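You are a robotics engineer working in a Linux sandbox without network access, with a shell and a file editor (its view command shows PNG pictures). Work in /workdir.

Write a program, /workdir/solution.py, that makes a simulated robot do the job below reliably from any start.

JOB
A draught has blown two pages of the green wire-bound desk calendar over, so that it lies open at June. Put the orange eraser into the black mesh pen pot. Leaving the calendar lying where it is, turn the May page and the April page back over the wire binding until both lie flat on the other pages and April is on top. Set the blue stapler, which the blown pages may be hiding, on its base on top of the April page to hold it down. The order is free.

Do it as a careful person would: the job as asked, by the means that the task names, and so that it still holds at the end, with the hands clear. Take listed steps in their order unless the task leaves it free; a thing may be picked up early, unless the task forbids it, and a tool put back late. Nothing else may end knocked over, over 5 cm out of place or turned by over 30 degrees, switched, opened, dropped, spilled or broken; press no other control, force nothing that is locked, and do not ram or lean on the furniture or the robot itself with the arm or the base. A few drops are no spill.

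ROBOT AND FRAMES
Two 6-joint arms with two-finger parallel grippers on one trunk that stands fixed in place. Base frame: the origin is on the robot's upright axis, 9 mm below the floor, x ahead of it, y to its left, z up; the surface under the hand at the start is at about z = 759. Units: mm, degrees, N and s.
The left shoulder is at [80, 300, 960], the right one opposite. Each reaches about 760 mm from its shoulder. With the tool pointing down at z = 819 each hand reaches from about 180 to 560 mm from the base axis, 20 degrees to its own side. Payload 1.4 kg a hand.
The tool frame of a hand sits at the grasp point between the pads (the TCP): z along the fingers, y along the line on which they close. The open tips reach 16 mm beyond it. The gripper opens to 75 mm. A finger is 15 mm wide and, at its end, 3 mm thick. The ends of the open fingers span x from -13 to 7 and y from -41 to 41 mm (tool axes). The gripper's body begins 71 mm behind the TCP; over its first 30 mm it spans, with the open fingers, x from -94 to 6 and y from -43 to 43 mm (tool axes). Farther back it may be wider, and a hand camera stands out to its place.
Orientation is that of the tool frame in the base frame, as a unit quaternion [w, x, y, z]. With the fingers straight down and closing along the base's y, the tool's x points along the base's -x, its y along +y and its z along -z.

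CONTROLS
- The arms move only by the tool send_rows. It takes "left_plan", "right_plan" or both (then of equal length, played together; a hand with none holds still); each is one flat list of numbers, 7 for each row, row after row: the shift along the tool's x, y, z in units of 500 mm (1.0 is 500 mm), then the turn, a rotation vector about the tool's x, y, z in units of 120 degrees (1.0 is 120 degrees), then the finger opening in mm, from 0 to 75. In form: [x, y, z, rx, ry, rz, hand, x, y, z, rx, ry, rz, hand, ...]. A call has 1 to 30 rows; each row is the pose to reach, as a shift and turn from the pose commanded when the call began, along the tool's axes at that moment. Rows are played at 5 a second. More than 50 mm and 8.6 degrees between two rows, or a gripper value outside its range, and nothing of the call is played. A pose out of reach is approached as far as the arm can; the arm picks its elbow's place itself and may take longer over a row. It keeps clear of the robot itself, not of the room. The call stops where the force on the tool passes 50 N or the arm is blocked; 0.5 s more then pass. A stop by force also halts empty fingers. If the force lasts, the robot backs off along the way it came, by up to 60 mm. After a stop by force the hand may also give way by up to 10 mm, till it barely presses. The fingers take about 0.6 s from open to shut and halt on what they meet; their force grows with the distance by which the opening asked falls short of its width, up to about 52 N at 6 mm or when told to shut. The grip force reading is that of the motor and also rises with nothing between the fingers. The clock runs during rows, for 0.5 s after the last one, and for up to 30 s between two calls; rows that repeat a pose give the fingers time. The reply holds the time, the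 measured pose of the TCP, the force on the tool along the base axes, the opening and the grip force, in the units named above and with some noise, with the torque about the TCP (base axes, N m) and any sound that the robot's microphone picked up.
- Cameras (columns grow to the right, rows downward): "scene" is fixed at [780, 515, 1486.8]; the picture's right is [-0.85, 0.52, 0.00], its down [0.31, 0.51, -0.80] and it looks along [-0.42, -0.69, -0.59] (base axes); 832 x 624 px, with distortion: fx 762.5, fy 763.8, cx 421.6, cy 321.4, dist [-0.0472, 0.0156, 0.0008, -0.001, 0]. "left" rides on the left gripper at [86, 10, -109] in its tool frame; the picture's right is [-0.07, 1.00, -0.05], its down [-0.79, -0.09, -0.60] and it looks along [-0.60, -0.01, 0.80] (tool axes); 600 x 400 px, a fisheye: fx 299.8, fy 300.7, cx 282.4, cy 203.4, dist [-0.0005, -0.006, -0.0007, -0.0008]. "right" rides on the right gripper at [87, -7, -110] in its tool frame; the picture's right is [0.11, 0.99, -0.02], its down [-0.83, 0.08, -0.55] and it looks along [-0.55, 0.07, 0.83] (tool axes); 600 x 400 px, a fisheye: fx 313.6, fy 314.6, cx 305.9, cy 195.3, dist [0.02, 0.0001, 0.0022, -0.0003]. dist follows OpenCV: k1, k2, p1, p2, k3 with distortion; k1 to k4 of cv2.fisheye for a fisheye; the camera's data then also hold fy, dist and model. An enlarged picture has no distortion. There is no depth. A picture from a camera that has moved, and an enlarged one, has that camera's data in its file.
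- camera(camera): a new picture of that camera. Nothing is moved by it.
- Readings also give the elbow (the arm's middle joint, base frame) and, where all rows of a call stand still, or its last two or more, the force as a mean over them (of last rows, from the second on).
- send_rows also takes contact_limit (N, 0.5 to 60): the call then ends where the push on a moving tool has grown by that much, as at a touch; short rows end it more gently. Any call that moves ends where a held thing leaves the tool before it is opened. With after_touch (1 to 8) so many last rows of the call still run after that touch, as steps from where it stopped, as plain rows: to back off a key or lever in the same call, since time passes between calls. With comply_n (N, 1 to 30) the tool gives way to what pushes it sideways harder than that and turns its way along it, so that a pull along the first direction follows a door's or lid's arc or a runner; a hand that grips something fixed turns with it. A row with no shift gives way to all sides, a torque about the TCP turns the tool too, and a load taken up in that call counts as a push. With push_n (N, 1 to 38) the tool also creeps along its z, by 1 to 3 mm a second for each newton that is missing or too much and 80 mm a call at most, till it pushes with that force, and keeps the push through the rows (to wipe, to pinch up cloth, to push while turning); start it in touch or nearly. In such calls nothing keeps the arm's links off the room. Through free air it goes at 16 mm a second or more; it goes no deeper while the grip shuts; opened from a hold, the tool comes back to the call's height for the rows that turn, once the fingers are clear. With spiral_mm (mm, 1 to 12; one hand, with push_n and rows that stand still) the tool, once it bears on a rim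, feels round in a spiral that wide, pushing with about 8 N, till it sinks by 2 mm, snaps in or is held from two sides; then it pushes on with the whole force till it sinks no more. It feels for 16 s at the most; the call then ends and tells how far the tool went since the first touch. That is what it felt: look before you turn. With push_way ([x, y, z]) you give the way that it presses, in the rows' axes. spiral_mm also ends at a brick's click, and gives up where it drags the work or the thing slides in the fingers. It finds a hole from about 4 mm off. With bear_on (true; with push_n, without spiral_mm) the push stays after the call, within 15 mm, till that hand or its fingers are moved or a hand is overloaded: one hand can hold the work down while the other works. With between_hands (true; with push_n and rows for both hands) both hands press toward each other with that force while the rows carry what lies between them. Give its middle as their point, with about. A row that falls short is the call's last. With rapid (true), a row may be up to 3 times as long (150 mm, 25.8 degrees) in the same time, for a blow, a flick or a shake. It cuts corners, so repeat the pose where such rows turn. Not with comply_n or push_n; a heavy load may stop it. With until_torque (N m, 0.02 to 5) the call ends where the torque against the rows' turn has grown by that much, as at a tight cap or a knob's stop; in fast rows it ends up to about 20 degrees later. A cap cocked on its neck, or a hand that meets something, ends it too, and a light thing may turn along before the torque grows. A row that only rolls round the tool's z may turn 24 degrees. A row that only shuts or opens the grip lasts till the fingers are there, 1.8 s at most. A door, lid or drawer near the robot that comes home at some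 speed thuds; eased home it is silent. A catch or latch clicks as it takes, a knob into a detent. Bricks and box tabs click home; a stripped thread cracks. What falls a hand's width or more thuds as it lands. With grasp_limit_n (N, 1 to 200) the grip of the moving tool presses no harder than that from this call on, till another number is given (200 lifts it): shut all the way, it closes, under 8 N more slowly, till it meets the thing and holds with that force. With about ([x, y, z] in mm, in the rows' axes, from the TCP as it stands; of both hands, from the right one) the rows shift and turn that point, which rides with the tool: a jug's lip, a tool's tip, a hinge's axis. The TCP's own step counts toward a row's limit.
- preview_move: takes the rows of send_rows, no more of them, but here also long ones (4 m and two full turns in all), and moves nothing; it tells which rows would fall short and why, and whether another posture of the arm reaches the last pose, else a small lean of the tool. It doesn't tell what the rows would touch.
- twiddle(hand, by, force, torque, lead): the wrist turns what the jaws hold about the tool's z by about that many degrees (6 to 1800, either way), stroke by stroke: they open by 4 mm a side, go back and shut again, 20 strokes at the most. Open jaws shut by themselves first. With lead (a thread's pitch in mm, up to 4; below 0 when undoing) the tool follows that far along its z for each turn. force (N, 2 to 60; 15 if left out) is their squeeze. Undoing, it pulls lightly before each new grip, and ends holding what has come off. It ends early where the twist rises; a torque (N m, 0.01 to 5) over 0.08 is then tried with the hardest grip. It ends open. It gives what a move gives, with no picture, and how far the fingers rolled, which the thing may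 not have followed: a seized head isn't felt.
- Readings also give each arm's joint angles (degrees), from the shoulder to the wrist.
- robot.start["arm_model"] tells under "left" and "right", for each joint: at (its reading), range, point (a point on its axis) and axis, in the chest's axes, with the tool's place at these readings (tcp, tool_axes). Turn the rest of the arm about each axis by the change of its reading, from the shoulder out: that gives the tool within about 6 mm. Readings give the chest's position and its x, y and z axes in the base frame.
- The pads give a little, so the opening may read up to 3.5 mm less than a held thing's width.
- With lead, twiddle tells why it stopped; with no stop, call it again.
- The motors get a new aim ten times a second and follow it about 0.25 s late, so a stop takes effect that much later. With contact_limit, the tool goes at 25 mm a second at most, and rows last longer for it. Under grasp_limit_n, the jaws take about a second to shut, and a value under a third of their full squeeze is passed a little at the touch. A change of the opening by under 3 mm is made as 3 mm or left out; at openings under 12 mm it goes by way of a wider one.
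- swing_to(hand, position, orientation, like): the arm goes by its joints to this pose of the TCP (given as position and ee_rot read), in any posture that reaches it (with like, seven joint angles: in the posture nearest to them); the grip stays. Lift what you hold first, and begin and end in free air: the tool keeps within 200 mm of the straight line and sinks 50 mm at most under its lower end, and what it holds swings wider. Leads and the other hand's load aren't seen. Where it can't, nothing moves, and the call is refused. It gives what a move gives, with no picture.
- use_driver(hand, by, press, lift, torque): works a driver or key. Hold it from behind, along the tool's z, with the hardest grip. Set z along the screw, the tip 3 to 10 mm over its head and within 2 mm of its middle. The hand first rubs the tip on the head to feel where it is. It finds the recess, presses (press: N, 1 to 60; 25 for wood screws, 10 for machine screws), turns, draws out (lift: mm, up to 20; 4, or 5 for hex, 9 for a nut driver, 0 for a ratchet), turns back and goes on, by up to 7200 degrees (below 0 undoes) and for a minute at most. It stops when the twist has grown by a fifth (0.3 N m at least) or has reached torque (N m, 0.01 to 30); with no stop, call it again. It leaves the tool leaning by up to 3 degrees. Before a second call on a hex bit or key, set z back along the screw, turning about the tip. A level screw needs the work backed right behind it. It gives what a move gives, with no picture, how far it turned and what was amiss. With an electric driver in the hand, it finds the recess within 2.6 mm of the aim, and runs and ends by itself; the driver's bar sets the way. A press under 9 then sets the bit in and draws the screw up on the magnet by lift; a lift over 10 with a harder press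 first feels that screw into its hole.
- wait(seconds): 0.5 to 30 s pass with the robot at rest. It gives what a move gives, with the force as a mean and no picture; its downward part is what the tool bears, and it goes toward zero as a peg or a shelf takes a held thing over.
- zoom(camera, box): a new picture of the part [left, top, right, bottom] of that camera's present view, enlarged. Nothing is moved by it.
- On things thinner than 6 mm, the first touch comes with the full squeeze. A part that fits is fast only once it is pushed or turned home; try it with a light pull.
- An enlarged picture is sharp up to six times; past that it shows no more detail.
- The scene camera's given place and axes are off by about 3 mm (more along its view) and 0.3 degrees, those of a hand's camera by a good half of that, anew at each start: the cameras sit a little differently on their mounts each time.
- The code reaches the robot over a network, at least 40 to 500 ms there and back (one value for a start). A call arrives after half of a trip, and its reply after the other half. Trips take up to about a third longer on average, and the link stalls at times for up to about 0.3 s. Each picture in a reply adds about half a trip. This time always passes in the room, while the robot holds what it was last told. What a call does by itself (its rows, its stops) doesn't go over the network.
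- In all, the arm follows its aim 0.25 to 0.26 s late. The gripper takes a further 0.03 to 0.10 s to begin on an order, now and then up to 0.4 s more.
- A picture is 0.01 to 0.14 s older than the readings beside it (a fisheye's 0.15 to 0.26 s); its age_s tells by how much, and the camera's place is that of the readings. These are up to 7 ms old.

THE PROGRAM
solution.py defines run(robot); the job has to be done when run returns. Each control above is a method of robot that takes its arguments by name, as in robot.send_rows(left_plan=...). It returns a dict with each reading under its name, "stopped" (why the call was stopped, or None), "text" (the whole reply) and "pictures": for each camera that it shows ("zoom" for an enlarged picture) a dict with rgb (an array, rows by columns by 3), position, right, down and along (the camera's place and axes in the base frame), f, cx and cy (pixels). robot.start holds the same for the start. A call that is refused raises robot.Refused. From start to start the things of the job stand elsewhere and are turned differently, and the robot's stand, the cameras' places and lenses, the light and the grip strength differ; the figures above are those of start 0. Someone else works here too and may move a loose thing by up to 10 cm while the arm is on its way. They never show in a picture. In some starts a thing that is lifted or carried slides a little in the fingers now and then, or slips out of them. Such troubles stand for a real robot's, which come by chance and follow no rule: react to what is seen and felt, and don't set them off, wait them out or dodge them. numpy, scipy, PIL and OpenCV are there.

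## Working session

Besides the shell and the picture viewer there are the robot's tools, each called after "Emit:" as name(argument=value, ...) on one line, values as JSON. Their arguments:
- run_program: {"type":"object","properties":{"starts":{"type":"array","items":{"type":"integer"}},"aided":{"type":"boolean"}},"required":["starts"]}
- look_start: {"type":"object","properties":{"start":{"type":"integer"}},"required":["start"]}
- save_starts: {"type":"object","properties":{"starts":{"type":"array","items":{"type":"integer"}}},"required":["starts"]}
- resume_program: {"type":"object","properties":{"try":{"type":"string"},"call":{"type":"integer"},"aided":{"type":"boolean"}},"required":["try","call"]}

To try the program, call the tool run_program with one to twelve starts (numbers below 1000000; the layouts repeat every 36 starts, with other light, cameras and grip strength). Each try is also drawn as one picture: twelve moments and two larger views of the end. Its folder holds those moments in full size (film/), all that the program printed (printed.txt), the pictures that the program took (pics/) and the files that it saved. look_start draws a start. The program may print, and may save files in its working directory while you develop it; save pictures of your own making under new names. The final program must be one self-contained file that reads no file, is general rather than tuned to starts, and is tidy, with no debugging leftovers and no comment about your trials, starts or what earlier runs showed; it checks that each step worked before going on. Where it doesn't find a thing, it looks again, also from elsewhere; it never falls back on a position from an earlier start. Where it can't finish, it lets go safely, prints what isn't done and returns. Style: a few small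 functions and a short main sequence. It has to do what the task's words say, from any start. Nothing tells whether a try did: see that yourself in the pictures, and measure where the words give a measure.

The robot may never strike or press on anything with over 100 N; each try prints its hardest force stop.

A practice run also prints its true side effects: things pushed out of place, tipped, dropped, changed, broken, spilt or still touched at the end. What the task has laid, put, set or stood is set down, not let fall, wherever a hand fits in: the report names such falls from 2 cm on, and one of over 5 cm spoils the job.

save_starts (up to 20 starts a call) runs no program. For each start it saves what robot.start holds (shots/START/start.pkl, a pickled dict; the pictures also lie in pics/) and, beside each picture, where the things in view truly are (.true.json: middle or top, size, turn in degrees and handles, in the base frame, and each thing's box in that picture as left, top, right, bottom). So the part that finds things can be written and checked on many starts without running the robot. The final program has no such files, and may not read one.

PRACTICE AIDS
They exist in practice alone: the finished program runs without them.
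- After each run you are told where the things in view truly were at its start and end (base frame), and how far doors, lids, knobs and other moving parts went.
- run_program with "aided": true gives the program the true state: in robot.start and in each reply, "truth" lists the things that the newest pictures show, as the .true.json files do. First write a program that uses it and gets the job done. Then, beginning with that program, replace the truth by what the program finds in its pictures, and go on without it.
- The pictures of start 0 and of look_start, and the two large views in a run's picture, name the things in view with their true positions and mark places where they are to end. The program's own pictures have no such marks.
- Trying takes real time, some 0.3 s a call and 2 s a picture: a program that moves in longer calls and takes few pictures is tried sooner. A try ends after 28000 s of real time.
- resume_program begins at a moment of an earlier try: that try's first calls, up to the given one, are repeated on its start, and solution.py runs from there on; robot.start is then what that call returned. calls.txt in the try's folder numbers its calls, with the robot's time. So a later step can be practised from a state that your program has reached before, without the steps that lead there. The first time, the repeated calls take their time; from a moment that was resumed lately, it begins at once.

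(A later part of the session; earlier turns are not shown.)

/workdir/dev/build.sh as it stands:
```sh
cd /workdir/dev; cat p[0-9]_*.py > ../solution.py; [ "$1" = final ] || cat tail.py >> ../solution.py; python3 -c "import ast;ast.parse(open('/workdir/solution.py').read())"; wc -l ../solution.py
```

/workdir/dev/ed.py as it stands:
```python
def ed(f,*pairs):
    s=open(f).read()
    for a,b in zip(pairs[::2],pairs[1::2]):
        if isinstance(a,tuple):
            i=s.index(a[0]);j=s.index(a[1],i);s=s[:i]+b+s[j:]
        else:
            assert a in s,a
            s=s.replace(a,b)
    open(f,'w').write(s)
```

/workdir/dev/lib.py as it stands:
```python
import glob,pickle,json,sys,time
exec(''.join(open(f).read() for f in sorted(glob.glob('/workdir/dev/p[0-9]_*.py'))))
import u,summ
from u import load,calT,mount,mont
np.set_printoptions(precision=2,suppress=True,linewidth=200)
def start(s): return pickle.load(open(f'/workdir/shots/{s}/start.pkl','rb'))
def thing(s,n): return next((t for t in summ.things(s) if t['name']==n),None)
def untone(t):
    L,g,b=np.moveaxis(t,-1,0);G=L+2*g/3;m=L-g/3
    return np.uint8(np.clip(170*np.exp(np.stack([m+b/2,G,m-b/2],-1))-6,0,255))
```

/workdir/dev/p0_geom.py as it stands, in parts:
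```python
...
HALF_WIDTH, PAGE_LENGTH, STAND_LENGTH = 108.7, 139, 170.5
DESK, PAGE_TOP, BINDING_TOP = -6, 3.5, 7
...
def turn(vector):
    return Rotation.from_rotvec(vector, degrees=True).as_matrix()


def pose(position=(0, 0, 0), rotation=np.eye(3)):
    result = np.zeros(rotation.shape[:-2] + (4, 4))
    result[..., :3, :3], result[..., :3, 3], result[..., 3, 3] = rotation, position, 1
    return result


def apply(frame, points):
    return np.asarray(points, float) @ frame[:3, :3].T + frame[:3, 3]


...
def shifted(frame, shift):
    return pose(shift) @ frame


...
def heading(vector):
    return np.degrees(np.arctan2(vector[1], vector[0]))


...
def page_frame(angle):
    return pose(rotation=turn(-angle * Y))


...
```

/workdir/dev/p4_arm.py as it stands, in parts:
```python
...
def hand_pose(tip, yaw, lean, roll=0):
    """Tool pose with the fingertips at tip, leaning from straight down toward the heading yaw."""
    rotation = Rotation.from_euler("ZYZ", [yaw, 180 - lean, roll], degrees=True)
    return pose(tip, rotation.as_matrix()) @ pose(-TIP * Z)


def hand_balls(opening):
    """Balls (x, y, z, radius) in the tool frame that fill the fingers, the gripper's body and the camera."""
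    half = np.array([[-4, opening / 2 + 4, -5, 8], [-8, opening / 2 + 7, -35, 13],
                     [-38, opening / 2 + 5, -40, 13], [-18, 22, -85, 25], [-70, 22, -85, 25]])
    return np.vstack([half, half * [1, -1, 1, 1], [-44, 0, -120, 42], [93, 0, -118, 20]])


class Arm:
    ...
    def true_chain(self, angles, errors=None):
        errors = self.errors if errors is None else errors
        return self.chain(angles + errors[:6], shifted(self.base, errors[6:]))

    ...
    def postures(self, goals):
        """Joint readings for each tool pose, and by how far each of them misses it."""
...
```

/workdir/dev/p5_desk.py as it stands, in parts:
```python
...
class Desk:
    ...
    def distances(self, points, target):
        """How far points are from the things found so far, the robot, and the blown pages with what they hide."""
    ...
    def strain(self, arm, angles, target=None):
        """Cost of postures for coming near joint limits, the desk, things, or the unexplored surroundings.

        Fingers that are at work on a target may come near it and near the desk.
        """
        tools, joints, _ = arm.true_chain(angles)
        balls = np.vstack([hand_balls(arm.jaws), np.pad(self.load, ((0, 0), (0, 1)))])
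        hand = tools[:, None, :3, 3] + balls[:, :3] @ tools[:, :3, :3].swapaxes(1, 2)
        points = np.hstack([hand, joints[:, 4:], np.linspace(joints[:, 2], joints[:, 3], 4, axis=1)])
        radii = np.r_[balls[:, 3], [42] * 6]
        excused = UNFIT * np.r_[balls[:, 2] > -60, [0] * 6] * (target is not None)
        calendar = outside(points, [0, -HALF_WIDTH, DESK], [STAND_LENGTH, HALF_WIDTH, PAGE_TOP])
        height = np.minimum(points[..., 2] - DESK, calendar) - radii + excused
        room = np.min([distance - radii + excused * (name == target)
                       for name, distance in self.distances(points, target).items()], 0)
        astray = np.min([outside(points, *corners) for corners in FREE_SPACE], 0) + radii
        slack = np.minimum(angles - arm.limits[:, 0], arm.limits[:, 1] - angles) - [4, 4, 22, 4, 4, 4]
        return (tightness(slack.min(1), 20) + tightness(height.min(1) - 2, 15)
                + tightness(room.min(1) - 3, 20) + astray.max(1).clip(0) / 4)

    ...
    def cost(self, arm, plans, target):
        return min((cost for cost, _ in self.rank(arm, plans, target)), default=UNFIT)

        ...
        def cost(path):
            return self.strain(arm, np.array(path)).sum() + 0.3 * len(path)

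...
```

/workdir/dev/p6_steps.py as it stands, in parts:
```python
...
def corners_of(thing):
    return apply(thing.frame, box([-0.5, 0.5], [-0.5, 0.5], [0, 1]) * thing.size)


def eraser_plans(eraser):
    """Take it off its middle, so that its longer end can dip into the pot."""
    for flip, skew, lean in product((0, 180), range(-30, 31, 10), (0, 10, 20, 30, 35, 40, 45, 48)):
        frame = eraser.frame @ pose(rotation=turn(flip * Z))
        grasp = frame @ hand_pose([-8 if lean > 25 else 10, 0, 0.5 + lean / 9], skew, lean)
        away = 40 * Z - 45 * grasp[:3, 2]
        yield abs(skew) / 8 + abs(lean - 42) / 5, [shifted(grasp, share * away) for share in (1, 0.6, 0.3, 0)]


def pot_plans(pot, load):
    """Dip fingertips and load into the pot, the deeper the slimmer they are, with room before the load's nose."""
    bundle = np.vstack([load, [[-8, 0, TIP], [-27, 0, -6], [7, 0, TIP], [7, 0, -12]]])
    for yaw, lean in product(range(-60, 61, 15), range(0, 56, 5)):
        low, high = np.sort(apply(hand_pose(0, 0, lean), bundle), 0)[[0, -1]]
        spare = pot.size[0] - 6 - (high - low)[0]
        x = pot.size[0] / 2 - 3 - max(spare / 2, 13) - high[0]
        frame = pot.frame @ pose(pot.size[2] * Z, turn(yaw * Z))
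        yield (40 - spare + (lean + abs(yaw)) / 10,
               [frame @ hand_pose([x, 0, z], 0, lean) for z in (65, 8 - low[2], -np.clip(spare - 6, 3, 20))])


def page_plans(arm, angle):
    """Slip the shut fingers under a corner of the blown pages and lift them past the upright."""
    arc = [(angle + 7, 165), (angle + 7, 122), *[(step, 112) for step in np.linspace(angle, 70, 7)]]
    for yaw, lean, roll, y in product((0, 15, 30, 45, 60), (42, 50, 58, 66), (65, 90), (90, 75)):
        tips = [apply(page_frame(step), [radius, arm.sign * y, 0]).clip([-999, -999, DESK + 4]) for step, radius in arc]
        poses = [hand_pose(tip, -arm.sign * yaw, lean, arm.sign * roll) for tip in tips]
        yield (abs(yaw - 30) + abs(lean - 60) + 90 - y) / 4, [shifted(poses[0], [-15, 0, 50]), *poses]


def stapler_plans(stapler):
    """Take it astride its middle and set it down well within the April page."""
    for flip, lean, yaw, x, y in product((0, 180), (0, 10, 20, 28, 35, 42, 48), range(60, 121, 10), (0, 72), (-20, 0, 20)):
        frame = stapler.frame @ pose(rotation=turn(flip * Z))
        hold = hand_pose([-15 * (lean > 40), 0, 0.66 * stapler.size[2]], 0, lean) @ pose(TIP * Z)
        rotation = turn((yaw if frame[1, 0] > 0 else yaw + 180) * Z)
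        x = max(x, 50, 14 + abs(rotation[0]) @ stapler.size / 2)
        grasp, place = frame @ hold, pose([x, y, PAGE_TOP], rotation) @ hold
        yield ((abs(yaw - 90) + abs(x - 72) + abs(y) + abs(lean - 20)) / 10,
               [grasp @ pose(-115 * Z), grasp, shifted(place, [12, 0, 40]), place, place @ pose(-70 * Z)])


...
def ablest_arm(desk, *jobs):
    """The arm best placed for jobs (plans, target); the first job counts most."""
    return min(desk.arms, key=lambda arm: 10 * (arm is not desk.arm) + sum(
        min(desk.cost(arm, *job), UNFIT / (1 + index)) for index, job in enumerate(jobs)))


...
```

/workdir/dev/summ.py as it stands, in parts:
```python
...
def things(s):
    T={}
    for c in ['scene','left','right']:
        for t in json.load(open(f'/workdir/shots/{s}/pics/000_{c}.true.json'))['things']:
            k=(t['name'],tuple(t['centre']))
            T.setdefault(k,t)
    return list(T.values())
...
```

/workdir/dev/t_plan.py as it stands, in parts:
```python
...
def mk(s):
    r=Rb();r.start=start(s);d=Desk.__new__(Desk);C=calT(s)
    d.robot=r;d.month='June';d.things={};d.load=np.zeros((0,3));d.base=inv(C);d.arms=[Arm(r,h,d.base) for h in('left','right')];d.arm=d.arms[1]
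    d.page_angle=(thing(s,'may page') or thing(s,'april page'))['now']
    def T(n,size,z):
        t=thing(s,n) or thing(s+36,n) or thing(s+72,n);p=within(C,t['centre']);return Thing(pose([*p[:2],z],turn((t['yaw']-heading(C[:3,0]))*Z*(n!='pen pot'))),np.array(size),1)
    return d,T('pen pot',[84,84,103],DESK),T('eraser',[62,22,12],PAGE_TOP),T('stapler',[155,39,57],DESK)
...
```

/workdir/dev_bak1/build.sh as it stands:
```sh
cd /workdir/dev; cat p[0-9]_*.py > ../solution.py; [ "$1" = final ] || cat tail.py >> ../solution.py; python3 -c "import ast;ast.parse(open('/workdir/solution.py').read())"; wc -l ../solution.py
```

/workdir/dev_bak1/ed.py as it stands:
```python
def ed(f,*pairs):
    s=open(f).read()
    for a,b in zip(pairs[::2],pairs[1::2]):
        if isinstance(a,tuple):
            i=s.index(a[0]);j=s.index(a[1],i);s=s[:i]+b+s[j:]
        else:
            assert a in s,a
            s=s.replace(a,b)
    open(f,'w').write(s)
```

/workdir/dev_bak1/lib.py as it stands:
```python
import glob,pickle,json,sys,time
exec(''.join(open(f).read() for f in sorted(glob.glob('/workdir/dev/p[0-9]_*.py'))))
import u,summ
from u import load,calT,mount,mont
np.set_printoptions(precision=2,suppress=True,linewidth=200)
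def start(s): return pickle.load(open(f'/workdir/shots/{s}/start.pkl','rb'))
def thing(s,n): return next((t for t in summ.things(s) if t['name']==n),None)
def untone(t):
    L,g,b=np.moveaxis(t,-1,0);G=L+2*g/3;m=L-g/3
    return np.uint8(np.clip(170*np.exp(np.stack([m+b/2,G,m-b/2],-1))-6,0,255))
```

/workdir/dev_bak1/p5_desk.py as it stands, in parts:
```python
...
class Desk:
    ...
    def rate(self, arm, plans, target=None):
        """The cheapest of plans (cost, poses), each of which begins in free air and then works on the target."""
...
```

```bash
cd /workdir/dev; export OMP_NUM_THREADS=1 OPENBLAS_NUM_THREADS=1; cat > t_dist.py <<'E'
from t_plan import *
def ext(eraser):
    for flip, skew, lean, off in product((0, 180), range(-50, 51, 10), (0, 10, 20, 25,30, 35, 40, 45, 48),(-20,-8,0)):
        if abs(off)+(7.5+11*abs(np.sin(np.radians(skew))))/np.cos(np.radians(skew))>30: continue
        frame = eraser.frame @ pose(rotation=turn(flip * Z))
        grasp = frame @ hand_pose([off, 0, 0.5 + lean / 9], skew, lean)
        away = 40 * Z - 45 * grasp[:3, 2]
        yield abs(skew) / 8 + abs(lean - 42) / 5, [shifted(grasp, share * away) for share in (1, 0.6, 0.3, 0)]
def ext2(eraser):
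    for flip, skew, lean, off,tilt in product((0, 180), range(-50, 51, 10), (10, 20, 25,30, 35, 40, 45, 48),(-20,-8,0),(-12,12)):
        if abs(off)+(7.5+11*abs(np.sin(np.radians(skew))))/np.cos(np.radians(skew))>30: continue
        frame = eraser.frame @ pose(rotation=turn(flip * Z))
        grasp = frame @ pose([off, 0, 2.5 + lean / 9],turn(skew*Z)@turn(tilt*X))@hand_pose(0, 0, lean)
        away = 40 * Z - 45 * grasp[:3, 2]
        yield abs(skew) / 8 + abs(lean - 42) / 5, [shifted(grasp, share * away) for share in (1, 0.6, 0.3, 0)]
rng=np.random.default_rng(0)
for s in range(int(sys.argv[1]),36,2):
    d,pot,er,st=mk(s);L,R=d.arms;R.jaws=L.jaws=56;res=[];bad=[]
    while len(res)<12:
        a=rng.uniform(0,6.28);p=er.frame[:3,3]+rng.uniform(45,100)*np.array([np.cos(a),np.sin(a),0])
        if not(32<p[0]<125 and abs(p[1])<100):continue
        y=rng.uniform(-30,30);e=er._replace(frame=pose(p,turn(y*Z)));d.things={'pot':pot,'eraser':e}
        r=[d.cost(R,eraser_plans(e),'eraser')<1000]
        r.append(r[-1] or d.cost(R,ext(e),'eraser')<1000)
        r.append(r[-1] or d.cost(L,ext(e),'eraser')<1000)
        r.append(r[-1] or any(d.cost(A,ext2(e),'eraser')<1000 for A in (L,R)))
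        if not r[2]:bad.append((int(p[0]),int(p[1]),int(y)))
        res.append(r)
    print(s,np.sum(res,0),bad)
E
(python3 t_dist.py 0 > a0.txt & python3 t_dist.py 1 > a1.txt; wait); sort -n a0.txt a1.txt
```

```text
0 [11 12 12 12] []
1 [12 12 12 12] []
2 [ 2  2 12 12] []
3 [12 12 12 12] []
4 [ 2  3 12 12] []
5 [10 12 12 12] []
6 [ 3  3 12 12] []
7 [12 12 12 12] []
8 [ 5  9 12 12] []
9 [ 5  9 12 12] []
10 [12 12 12 12] []
11 [10 12 12 12] []
12 [12 12 12 12] []
13 [ 5 10 12 12] []
14 [12 12 12 12] []
15 [12 12 12 12] []
16 [11 12 12 12] []
17 [10 12 12 12] []
18 [ 8 10 12 12] []
19 [10 12 12 12] []
20 [12 12 12 12] []
21 [12 12 12 12] []
22 [11 12 12 12] []
23 [11 12 12 12] []
24 [11 12 12 12] []
25 [12 12 12 12] []
26 [12 12 12 12] []
27 [12 12 12 12] []
28 [10 11 12 12] []
29 [ 9 11 12 12] []
30 [ 9 12 12 12] []
31 [11 12 12 12] []
32 [ 7 11 12 12] []
33 [12 12 12 12] []
34 [ 1  3 12 12] []
35 [12 12 12 12] []
```

```bash
cd /workdir/dev; export OMP_NUM_THREADS=1 OPENBLAS_NUM_THREADS=1; cat > t_pg.py <<'E'
from t_plan import *
np.set_printoptions(precision=0)
s=int(sys.argv[1]);d,pot,er,st=mk(s);L,R=d.arms;R.jaws=L.jaws=0;d.things={'pot':pot};print(d.page_angle)
for A in (R,L):
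  for yaw,lean,roll in product((0,15,30,45,60,75),(42,50,58),(65,90)):
    tip=apply(page_frame(d.page_angle+7),[165,A.sign*90,0]);T=hand_pose(tip,-A.sign*yaw,lean,A.sign*roll)
    tip=apply(page_frame(70),[112,A.sign*90,0]);T2=hand_pose(tip,-A.sign*yaw,lean,A.sign*roll)
    out=[]
    for t in (T,T2):
        q,m=A.postures(t);tools,joints,_=A.true_chain(q);b=hand_balls(0)
        P=np.hstack([tools[:,None,:3,3]+b[:,:3]@tools[:,:3,:3].swapaxes(1,2),joints[:,4:],np.linspace(joints[:,2],joints[:,3],4,axis=1)]);r=np.r_[b[:,3],[42]*6]
        D=d.distances(P,'pages');out.append(f"{q[0].round().astype(int).tolist()} rob {(D['robot']-r).min():.0f}#{(D['robot']-r).argmin()} pot {(D['pot']-r).min():.0f} s{d.strain(A,q,'pages')[0]:.0f}")
    if lean!=58 and A is R or lean==42: print(A.side[0],yaw,lean,roll,*out,sep=' ')
E
python3 t_pg.py 12
```

```text
146.8
r 0 42 65 [74, 13, 131, 23, 130, 5] rob -0#3 pot 163 s1014 [46, 23, 110, 15, 119, -27] rob 127#11 pot 80 s0
r 0 42 90 [77, 16, 131, 23, 131, -17] rob -7#3 pot 165 s1022 [48, 24, 112, 13, 120, -50] rob 142#13 pot 87 s0
r 0 50 65 [78, 15, 133, 19, 139, 7] rob -12#3 pot 165 s1030 [48, 22, 117, 3, 125, -29] rob 112#11 pot 72 s0
r 0 50 90 [80, 18, 133, 18, 139, -14] rob -19#3 pot 167 s1044 [50, 23, 119, 0, 126, -52] rob 122#13 pot 82 s0
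r 15 42 65 [73, 5, 141, 9, 125, -13] rob -0#3 pot 161 s1015 [43, 18, 119, 5, 109, -42] rob 150#11 pot 65 s0
r 15 42 90 [77, 7, 143, 7, 126, -35] rob -7#3 pot 163 s1025 [45, 18, 123, 2, 110, -66] rob 135#13 pot 82 s0
r 15 50 65 [77, 6, 146, -1, 133, -13] rob -12#3 pot 163 s1034 [45, 16, 127, -9, 113, -44] rob 134#13 pot 52 s0
r 15 50 90 [80, 10, 147, -2, 135, -35] rob -19#3 pot 165 s1049 [47, 17, 130, -13, 114, -68] rob 115#13 pot 75 s0
r 30 42 65 [71, -2, 151, -3, 117, -31] rob -0#3 pot 159 s1021 [40, 14, 125, 0, 97, -57] rob 153#13 pot 62 s0
r 30 42 90 [74, 0, 153, -5, 118, -53] rob -7#3 pot 144 s1032 [41, 13, 129, -4, 98, -81] rob 129#4 pot 73 s0
r 30 50 65 [75, -1, 157, -16, 123, -32] rob -12#3 pot 160 s2044 [40, 12, 134, -16, 99, -58] rob 134#13 pot 44 s0
r 30 50 90 [78, 2, 159, -20, 125, -54] rob -19#3 pot 149 s2061 [41, 13, 137, -20, 99, -82] rob 116#13 pot 68 s1
r 45 42 65 [66, -8, 157, -10, 105, -48] rob -0#3 pot 128 s2028 [35, 12, 128, -1, 84, -72] rob 149#4 pot 62 s0
r 45 42 90 [69, -7, 161, -13, 106, -71] rob -7#3 pot 115 s2042 [35, 11, 132, -5, 84, -97] rob 127#4 pot 61 s0
r 45 50 65 [69, -7, 165, -25, 109, -49] rob -12#3 pot 130 s2056 [34, 10, 136, -16, 83, -71] rob 138#4 pot 44 s0
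r 45 50 90 [71, -4, 168, -31, 111, -72] rob -19#3 pot 117 s2075 [35, 11, 141, -21, 83, -96] rob 118#4 pot 50 s1
r 60 42 65 [59, -12, 161, -11, 90, -65] rob 0#3 pot 93 s2033 [30, 12, 127, 3, 71, -88] rob 150#4 pot 60 s0
r 60 42 90 [60, -12, 165, -15, 91, -89] rob -7#4 pot 89 s2048 [29, 11, 131, 0, 70, -113] rob 133#4 pot 50 s9
r 60 50 65 [59, -11, 169, -28, 90, -65] rob -12#3 pot 92 s2063 [28, 11, 135, -11, 67, -86] rob 141#4 pot 44 s0
r 60 50 90 [61, -8, 173, -35, 91, -89] rob -19#4 pot 86 s2085 [27, 11, 139, -15, 66, -112] rob 126#4 pot 37 s8
r 75 42 65 [50, -13, 161, -8, 74, -83] rob 7#3 pot 61 s1026 [25, 15, 122, 13, 59, -106] rob 156#4 pot 53 s6
r 75 42 90 [49, -13, 166, -11, 74, -109] rob -7#4 pot 71 s2049 [23, 14, 126, 11, 59, -132] rob 145#4 pot 45 s1043
r 75 50 65 [47, -13, 169, -23, 70, -83] rob -2#3 pot 55 s2048 [22, 14, 128, 1, 53, -104] rob 150#4 pot 40 s4
r 75 50 90 [47, -10, 173, -30, 69, -108] rob -19#4 pot 61 s2084 [21, 14, 132, -2, 52, -131] rob 140#4 pot 32 s1039
l 0 42 65 [69, 1, 145, 16, 128, -3] rob -0#8 pot 260 s1023 [40, 17, 120, 9, 115, -34] rob 132#11 pot 192 s6
l 0 42 90 [73, 4, 145, 15, 130, -24] rob -7#8 pot 258 s1034 [42, 17, 123, 6, 116, -57] rob 144#13 pot 190 s8
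l 15 42 65 [68, -7, 154, 4, 122, -21] rob -0#8 pot 278 s2038 [37, 12, 127, 1, 104, -49] rob 156#13 pot 210 s13
l 15 42 90 [72, -5, 156, 2, 124, -42] rob -7#8 pot 280 s2049 [38, 11, 131, -2, 105, -73] rob 137#13 pot 213 s9
l 30 42 65 [64, -15, 162, -4, 112, -39] rob -0#8 pot 293 s2053 [32, 9, 132, -2, 91, -64] rob 156#13 pot 233 s15
l 30 42 90 [68, -14, 165, -6, 114, -61] rob -7#8 pot 302 s2064 [33, 8, 136, -6, 91, -89] rob 131#9 pot 232 s9
l 45 42 65 [57, -22, 167, -6, 97, -57] rob -0#8 pot 306 s2063 [27, 8, 132, 0, 77, -80] rob 152#9 pot 253 s15
l 45 42 90 [59, -23, 171, -9, 99, -80] rob -7#8 pot 307 s2075 [26, 7, 137, -4, 77, -105] rob 131#9 pot 253 s12
l 60 42 65 [46, -26, 168, -3, 80, -76] rob 2#8 pot 307 s2064 [21, 9, 129, 7, 65, -97] rob 153#9 pot 265 s16
l 60 42 90 [46, -28, 173, -6, 80, -101] rob -7#9 pot 308 s2078 [20, 8, 134, 4, 64, -123] rob 137#9 pot 269 s1030
l 75 42 65 [35, -23, 166, 4, 64, -98] rob 11#8 pot 308 s1049 [16, 13, 122, 20, 55, -117] rob 160#9 pot 271 s1028
l 75 42 90 [32, -24, 169, 1, 63, -125] rob -7#9 pot 309 s2068 [14, 13, 126, 18, 54, -144] rob 150#9 pot 272 s1073
```

```bash
cd /workdir/dev; export OMP_NUM_THREADS=1 OPENBLAS_NUM_THREADS=1; python3 - <<'E'
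from ed import ed
ed('p6_steps.py',
'(42, 50, 58, 66), (65, 90)','(30, 36, 42, 50, 58), (65, 90)',
'yield (abs(yaw - 30) + abs(lean - 60) + 90 - y) / 4,','yield (abs(yaw - 30) + 2 * (58 - lean) + 90 - y) / 4,',
('def eraser_plans','def pot_plans'),'''def eraser_plans(eraser):
    """Take it across its width. Fingers that come at a skew swivel it into line as they shut."""
    for flip, skew, lean, x in product((0, 180), range(-50, 51, 10), (0, 10, 20, 25, 30, 35, 40, 45, 48),
                                       (-20, -8, 0, 10)):
        if abs(x) < 23 - skew ** 2 / 125:
            grasp = eraser.frame @ pose(rotation=turn(flip * Z)) @ hand_pose([x, 0, 0.5 + lean / 9], skew, lean)
            away = 40 * Z - 45 * grasp[:3, 2]
            yield (skew ** 2 / 200 + abs(lean - 42) / 5 + abs(x - (-8 if lean > 25 else 10)) / 3,
                   [shifted(grasp, share * away) for share in (1, 0.6, 0.3, 0)])


def handover_plans(grasp):
    """Lay the eraser down as it was taken, nearer to the right hand."""
    for x, y, yaw in product((42, 60), range(-75, 30, 10), range(-70, 71, 10)):
        place = pose([x, y, grasp[2, 3]], turn(yaw * Z) @ grasp[:3, :3])
        away = 40 * Z - 45 * place[:3, 2]
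        yield x + y + abs(heading(place[:3, 1]) - 110), [shifted(place, share * away) for share in (1, 0.6, 0.3, 0)]


''')
E
cat > t_dist.py <<'E'
from t_plan import *
rng=np.random.default_rng(1)
def held(e,grasp):
    swivel = (heading(grasp[:3, 1]) - heading(e.frame[:3, 1]) + 90) % 180 - 90
    pads = pose(apply(grasp, 12 * Z))
    return inv(grasp) @ pads @ pose(rotation=turn(swivel * Z)) @ inv(pads)@e.frame
for s in [2,4,6,8,9,13,18,23,29,32,34,15][int(sys.argv[1])::2]:
    d,pot,er,st=mk(s);L,R=d.arms;res=[];R.jaws=L.jaws=0;d.things={'pot':pot}
    while len(res)<12:
        a=rng.uniform(0,6.28);p=er.frame[:3,3]+rng.uniform(45,100)*np.array([np.cos(a),np.sin(a),0])*bool(res)
        if not(32<p[0]<125 and abs(p[1])<100):continue
        e=er._replace(frame=pose(p,turn(rng.uniform(-35,35)*bool(res)*Z)));t=''
        for k in range(3):
            d.things={'pot':pot,'eraser':e};d.load=np.zeros((0,3));R.jaws=L.jaws=56
            A=ablest_arm(d,(list(eraser_plans(e)), "eraser"), (list(pot_plans(pot, d.load)), "pot"));c,P=d.rate(A,eraser_plans(e),'eraser');t+=A.side[0]
            if c>=1000:t+='X';break
            H=held(e,P[-1]);d.load=corners_of(e._replace(frame=H));del d.things['eraser'];A.jaws=22
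            c,Q=d.rate(A,pot_plans(pot,d.load),'pot')
            if c<1000:t+=f'{c:.0f}';break
            c,Q=d.rate(A,handover_plans(P[-1]),'eraser')
            if c>=1000:t+='HX';break
            e=e._replace(frame=Q[-1]@H)
        res.append(t)
    print(s,*res)
E
(python3 t_dist.py 0 > a0.txt & python3 t_dist.py 1 > a1.txt; wait); sort -n a0.txt a1.txt;  (python3 t_plan.py 0 > a0.txt & python3 t_plan.py 1 > a1.txt; wait); sort -n a0.txt a1.txt | sed 's/yaw/y/g; s/lean/l/g; s/ L [^|]*|/|/g' | cut -d'|' -f1,3 | tr '\n' ';'
```

```text
2 r29 r28 l34 l30 l34 l34 l35 l34 l34 r28 l33 l30
4 r29 r28 l35 l33 l35 l35 l36 rX l35 r28 l34 l33
6 r27 l32 l29 l32 l29 l32 l32 l32 r26 r26 r29 r27
8 r26 l35 l34 l35 l34 r25 r27 r26 r26 r26 r26 r28
9 r26 r27 r26 r27 r26 r27 r27 r27 r26 lll rX r27
13 r25 l29 r25 r27 l31 l29 l29 r27 l31 l29 l31 r27
15 r27 r27 r25 r25 r25 r25 r27 r27 r27 r22 r25 r25
18 r27 r27 l31 l31 l31 r27 l31 r25 l31 l31 l31 r28
23 r27 r27 r28 r27 r28 r27 r28 r27 r28 rX r28 r28
29 r26 r27 r27 r27 r27 r27 r27 r27 r26 r27 r27 r27
32 r27 r27 l36 r28 r26 r27 r27 r26 r28 l33 r27 r26
34 r29 l36 l37 l37 l37 r29 r28 r28 r28 r33 r28 l37
0 er 6 y30 l40| pg 19 y54 l50;1 er 5 y0 l20| pg 23 y77 l30;2 er 7 y30 l45| pg 6 y79 l58;3 er 6 y0 l20| pg 19 y-268 l30;4 er 6 y30 l40| pg 6 y79 l58;5 er 6 y30 l40| pg 15 y90 l58;6 er 7 y30 l40| pg 6 y79 l58;7 er 5 y0 l25| pg 23 y77 l30;8 er 7 y30 l40| pg 10 y79 l58;9 er 7 y30 l40| pg 15 y49 l58;10 er 7 y0 l20| pg X;11 er 5 y0 l25| pg 17 y-270 l36;12 er 6 y0 l20| pg 23 y-268 l30;13 er 7 y30 l40| pg 8 y79 l58;14 er 6 y0 l20| pg 19 y-268 l30;15 er 6 y0 l20| pg 41 y-253 l30;16 er 5 y0 l25| pg 16 y-270 l36;17 er 6 y0 l20| pg 18 y-270 l36;18 er 7 y30 l40| pg 9 y84 l50;19 er 6 y30 l40| pg 13 y69 l50;20 er 6 y0 l20| pg 29 y-268 l30;21 er 5 y0 l20| pg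 26 y62 l30;22 er 6 y0 l25| pg 16 y-270 l36;23 er 7 y30 l40| pg 18 y-270 l36;24 er 6 y0 l20| pg 22 y-268 l30;25 er 5 y0 l25| pg 23 y77 l30;26 er 5 y0 l20| pg 25 y60 l36;27 er 6 y0 l20| pg 19 y-268 l30;28 er 6 y30 l40| pg 13 y49 l58;29 er 6 y30 l40| pg 15 y49 l58;30 er 6 y10 l25| pg 14 y69 l50;31 er 6 y0 l20| pg 19 y-268 l30;32 er 6 y30 l40| pg 12 y64 l58;33 er 6 y0 l20| pg 22 y-268 l30;34 er 6 y30 l40| pg 9 y79 l58;35 er 5 y0 l20| pg 19 y90 l50;
```

```bash
cd /workdir/dev; export OMP_NUM_THREADS=1 OPENBLAS_NUM_THREADS=1; python3 - <<'E'
from ed import ed
ed('p6_steps.py',('def handover_plans','def pot_plans'),'','abs(x) < 23 -','abs(x) < 24 -')
ed('p5_desk.py','np.minimum(angles - arm.limits[:, 0], arm.limits[:, 1] - angles) - [4, 4, 22, 4, 4, 4]','np.minimum(angles - arm.limits[:, 0] - [0, 0, 18, 0, 0, 0], arm.limits[:, 1] - angles) - 4')
E
sed -i 's/(42,50,58),(65,90)/(30,42),(30,45,65,90)/; s/if lean!=58 and A is R or lean==42/if A is R and yaw in (0,30,45,60,75)/' t_pg.py; python3 t_pg.py 10
```

```text
147.3
r 0 30 30 [67, 21, 117, 33, 118, 40] rob -5#11 pot 157 s1019 [42, 33, 90, 36, 112, 14] rob 102#11 pot 86 s0
r 0 30 45 [68, 23, 115, 34, 119, 27] rob 3#11 pot 158 s1010 [43, 34, 89, 36, 112, 0] rob 115#11 pot 87 s0
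r 0 30 65 [70, 25, 114, 34, 119, 9] rob -2#3 pot 160 s1016 [45, 35, 89, 36, 113, -18] rob 139#11 pot 89 s0
r 0 30 90 [73, 26, 114, 34, 119, -13] rob -9#3 pot 162 s1026 [47, 35, 92, 34, 114, -41] rob 167#3 pot 88 s0
r 0 42 30 [73, 21, 121, 28, 131, 45] rob -35#11 pot 161 s1083 [46, 29, 102, 20, 122, 13] rob 81#11 pot 85 s0
r 0 42 45 [74, 23, 119, 29, 131, 31] rob -25#11 pot 162 s1057 [47, 30, 101, 21, 122, 0] rob 92#11 pot 86 s0
r 0 42 65 [76, 26, 117, 30, 131, 14] rob -19#3 pot 163 s1043 [49, 31, 101, 20, 123, -18] rob 114#11 pot 80 s0
r 0 42 90 [78, 29, 116, 30, 132, -8] rob -25#3 pot 165 s1058 [51, 32, 103, 19, 124, -41] rob 138#13 pot 87 s0
r 30 30 30 [65, 12, 130, 15, 109, 7] rob -5#11 pot 155 s1019 [39, 27, 101, 23, 98, -17] rob 135#11 pot 68 s0
r 30 30 45 [67, 13, 129, 15, 110, -6] rob 2#3 pot 156 s1012 [41, 26, 103, 22, 98, -30] rob 156#11 pot 71 s0
r 30 30 65 [70, 14, 130, 14, 111, -23] rob -4#3 pot 155 s1018 [43, 26, 105, 20, 99, -49] rob 169#3 pot 84 s0
r 30 30 90 [73, 14, 132, 13, 112, -45] rob -9#3 pot 136 s1026 [44, 24, 110, 17, 100, -73] rob 143#4 pot 80 s0
r 30 42 30 [70, 9, 140, -1, 119, 8] rob -35#11 pot 156 s1083 [41, 20, 117, 2, 101, -17] rob 116#11 pot 45 s0
r 30 42 45 [72, 11, 139, -1, 120, -5] rob -25#11 pot 157 s1057 [42, 21, 118, 1, 102, -31] rob 136#11 pot 46 s0
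r 30 42 65 [75, 13, 139, -2, 121, -23] rob -19#3 pot 159 s1043 [44, 21, 120, -1, 103, -50] rob 143#13 pot 62 s0
r 30 42 90 [78, 14, 141, -3, 123, -45] rob -25#3 pot 144 s1058 [46, 20, 124, -4, 104, -74] rob 125#13 pot 73 s0
r 45 30 30 [64, 9, 134, 9, 102, -8] rob -5#11 pot 149 s1019 [37, 25, 104, 21, 89, -31] rob 162#11 pot 64 s0
r 45 30 45 [66, 10, 135, 9, 103, -22] rob 2#3 pot 146 s1011 [39, 24, 106, 20, 90, -45] rob 178#3 pot 71 s0
r 45 30 65 [68, 10, 136, 7, 104, -39] rob -4#3 pot 125 s1018 [40, 23, 110, 18, 91, -64] rob 161#4 pot 78 s0
r 45 30 90 [71, 9, 140, 5, 105, -62] rob -9#4 pot 113 s1026 [41, 21, 115, 14, 91, -89] rob 137#4 pot 74 s0
r 45 42 30 [67, 5, 146, -10, 108, -9] rob -35#11 pot 151 s1083 [37, 19, 120, 0, 89, -31] rob 147#11 pot 34 s0
r 45 42 45 [69, 6, 147, -11, 110, -22] rob -20#11 pot 149 s1045 [39, 18, 121, -2, 90, -45] rob 161#13 pot 44 s0
r 45 42 65 [72, 7, 148, -12, 111, -39] rob -19#3 pot 128 s1043 [40, 18, 125, -4, 91, -64] rob 144#4 pot 62 s0
r 45 42 90 [74, 9, 151, -16, 113, -62] rob -25#3 pot 115 s1058 [41, 17, 129, -8, 91, -89] rob 122#4 pot 61 s0
r 60 30 30 [61, 7, 137, 6, 93, -24] rob 8#11 pot 132 s5 [35, 25, 104, 23, 81, -47] rob 187#3 pot 64 s0
r 60 30 45 [63, 7, 138, 5, 94, -37] rob 4#3 pot 113 s9 [36, 23, 107, 21, 81, -61] rob 178#4 pot 71 s0
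r 60 30 65 [65, 6, 141, 3, 96, -55] rob -2#3 pot 96 s1015 [37, 21, 111, 18, 82, -80] rob 156#4 pot 73 s0
r 60 30 90 [67, 5, 145, 0, 96, -79] rob -9#4 pot 95 s1026 [37, 19, 117, 15, 81, -105] rob 138#4 pot 69 s4
r 60 42 30 [62, 2, 150, -14, 95, -24] rob -6#3 pot 132 s1021 [33, 19, 119, 2, 76, -46] rob 174#3 pot 34 s0
r 60 42 45 [64, 3, 151, -16, 97, -37] rob -12#3 pot 112 s1031 [34, 18, 122, 0, 77, -60] rob 164#4 pot 44 s0
r 60 42 65 [67, 3, 154, -18, 98, -56] rob -19#3 pot 93 s1043 [35, 17, 126, -3, 78, -79] rob 143#4 pot 60 s0
r 60 42 90 [69, 5, 157, -23, 100, -79] rob -25#4 pot 88 s1059 [35, 16, 130, -7, 77, -104] rob 126#4 pot 50 s3
r 75 30 30 [58, 6, 138, 6, 84, -40] rob 13#3 pot 97 s3 [33, 26, 102, 27, 73, -63] rob 192#4 pot 64 s0
r 75 30 45 [59, 5, 140, 5, 85, -53] rob 8#3 pot 81 s5 [33, 24, 106, 25, 73, -77] rob 175#4 pot 73 s0
r 75 30 65 [61, 4, 144, 3, 86, -72] rob 5#3 pot 73 s9 [33, 22, 110, 23, 73, -97] rob 157#4 pot 69 s4
r 75 30 90 [61, 2, 148, 0, 86, -97] rob -9#4 pot 84 s1026 [32, 20, 115, 20, 73, -123] rob 145#4 pot 64 s1025
r 75 42 30 [56, 1, 151, -14, 81, -40] rob -0#3 pot 93 s1013 [29, 21, 115, 9, 65, -62] rob 183#4 pot 34 s0
r 75 42 45 [58, 1, 153, -16, 83, -53] rob -5#3 pot 74 s1020 [30, 19, 119, 7, 65, -76] rob 166#4 pot 47 s0
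r 75 42 65 [60, 1, 156, -19, 84, -72] rob -8#3 pot 60 s1025 [30, 18, 123, 4, 65, -96] rob 147#4 pot 53 s2
r 75 42 90 [60, 2, 160, -24, 84, -97] rob -25#4 pot 70 s1060 [29, 17, 127, 1, 65, -122] rob 136#4 pot 45 s1026
```

```bash
cd /workdir/dev; export OMP_NUM_THREADS=1 OPENBLAS_NUM_THREADS=1; python3 - <<'E'
from ed import ed
ed('p6_steps.py',('def page_plans','def stapler_plans'),'''def page_plans(arm, angle):
    """Slip the shut fingers lengthwise under a corner of the blown pages and lift them past the upright."""
    page = page_frame(angle)
    arc = [apply(page_frame(step), [112, 90 * arm.sign, 0]) for step in np.linspace(angle - 10, 70, 7)]
    for yaw, lean, roll in product((0, 15, 30, 45), (24, 30, 36, 42, 50, 58), (65, 90)):
        hand = hand_pose(0, -arm.sign * yaw, lean, arm.sign * roll)
        outward, _, downward = hand[:3, 2] @ page[:3, :3]
        depth = (17 * downward + 14 * np.hypot(outward, downward)) / -outward
        tip = apply(page, [PAGE_LENGTH - 17, 98 * arm.sign, depth])
        under = shifted(hand, tip.clip([-np.inf, -np.inf, DESK + 3]))
        before = under @ pose(-45 * Z)
        yield depth + abs(yaw - 30) / 8, [shifted(before, 50 * Z), before, under, *(shifted(hand, tip) for tip in arc)]


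''')
E
sh build.sh; cat > t_pg2.py <<'E'
from t_plan import *
for s in range(36):
    d,pot,er,st=mk(s);L,R=d.arms;R.jaws=L.jaws=0;d.things={'pot':pot};print(s,end=' ');b=d.base
    for z in (745,768):
        d.base=L.base=R.base=shifted(b,(inv(b)[2,3]-z)*Z)
        c,P=d.rate(R,page_plans(R,d.page_angle),'pages');print(f"{c:.0f}"+(f" y{heading(P[0][:3,2]):.0f} l{np.degrees(np.arccos(-P[0][2,2])):.0f}" if c<1000 else ''),f"L{d.cost(L,page_plans(L,d.page_angle),'pages'):.0f}",end=', ')
    print(end='\n' if s%3==2 else '| ')
E
python3 t_pg2.py
```

```text
1009 ../solution.py
0 22 y15 l50 L72, 22 y15 l50 L71, | 1 26 y0 l50 L87, 25 y0 l58 L89, | 2 22 y30 l58 L87, 22 y30 l58 L87, 
3 30 y30 l30 L77, 27 y30 l36 L77, | 4 20 y30 l58 L77, 20 y30 l58 L77, | 5 22 y15 l58 L77, 21 y15 l58 L76, 
6 20 y30 l58 L82, 20 y30 l58 L82, | 7 29 y15 l42 L90, 28 y15 l50 L89, | 8 23 y30 l58 L86, 23 y30 l58 L86, 
9 23 y15 l58 L87, 23 y15 l58 L88, | 10 39 y30 l24 L84, 35 y15 l30 L84, | 11 25 y0 l58 L88, 24 y15 l58 L88, 
12 36 y15 l24 L85, 33 y15 l30 L82, | 13 23 y30 l50 L80, 20 y30 l58 L80, | 14 31 y15 l30 L83, 27 y30 l42 L83, 
15 41 y15 l24 L1000, 37 y15 l24 L101, | 16 28 y15 l42 L89, 26 y30 l50 L89, | 17 29 y30 l42 L85, 26 y30 l42 L85, 
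18 23 y30 l58 L86, 22 y30 l58 L86, | 19 20 y30 l58 L72, 20 y30 l58 L72, | 20 35 y15 l24 L82, 31 y15 l36 L81, 
21 31 y15 l30 L81, 29 y15 l36 L81, | 22 25 y30 l50 L87, 23 y15 l58 L87, | 23 26 y15 l58 L92, 25 y15 l58 L92, 
24 34 y30 l30 L84, 29 y30 l36 L84, | 25 32 y15 l42 L94, 30 y15 l42 L94, | 26 27 y-0 l50 L84, 26 y-0 l50 L84, 
27 28 y15 l36 L79, 25 y15 l42 L78, | 28 22 y15 l58 L85, 22 y30 l58 L85, | 29 22 y15 l58 L84, 22 y15 l58 L84, 
30 25 y30 l58 L89, 23 y30 l58 L89, | 31 26 y30 l42 L80, 24 y15 l50 L80, | 32 23 y30 l58 L92, 23 y30 l58 L92, 
33 30 y15 l36 L87, 28 y15 l42 L87, | 34 22 y30 l58 L88, 22 y30 l58 L88, | 35 26 y15 l42 L82, 25 y-0 l50 L82, 
```

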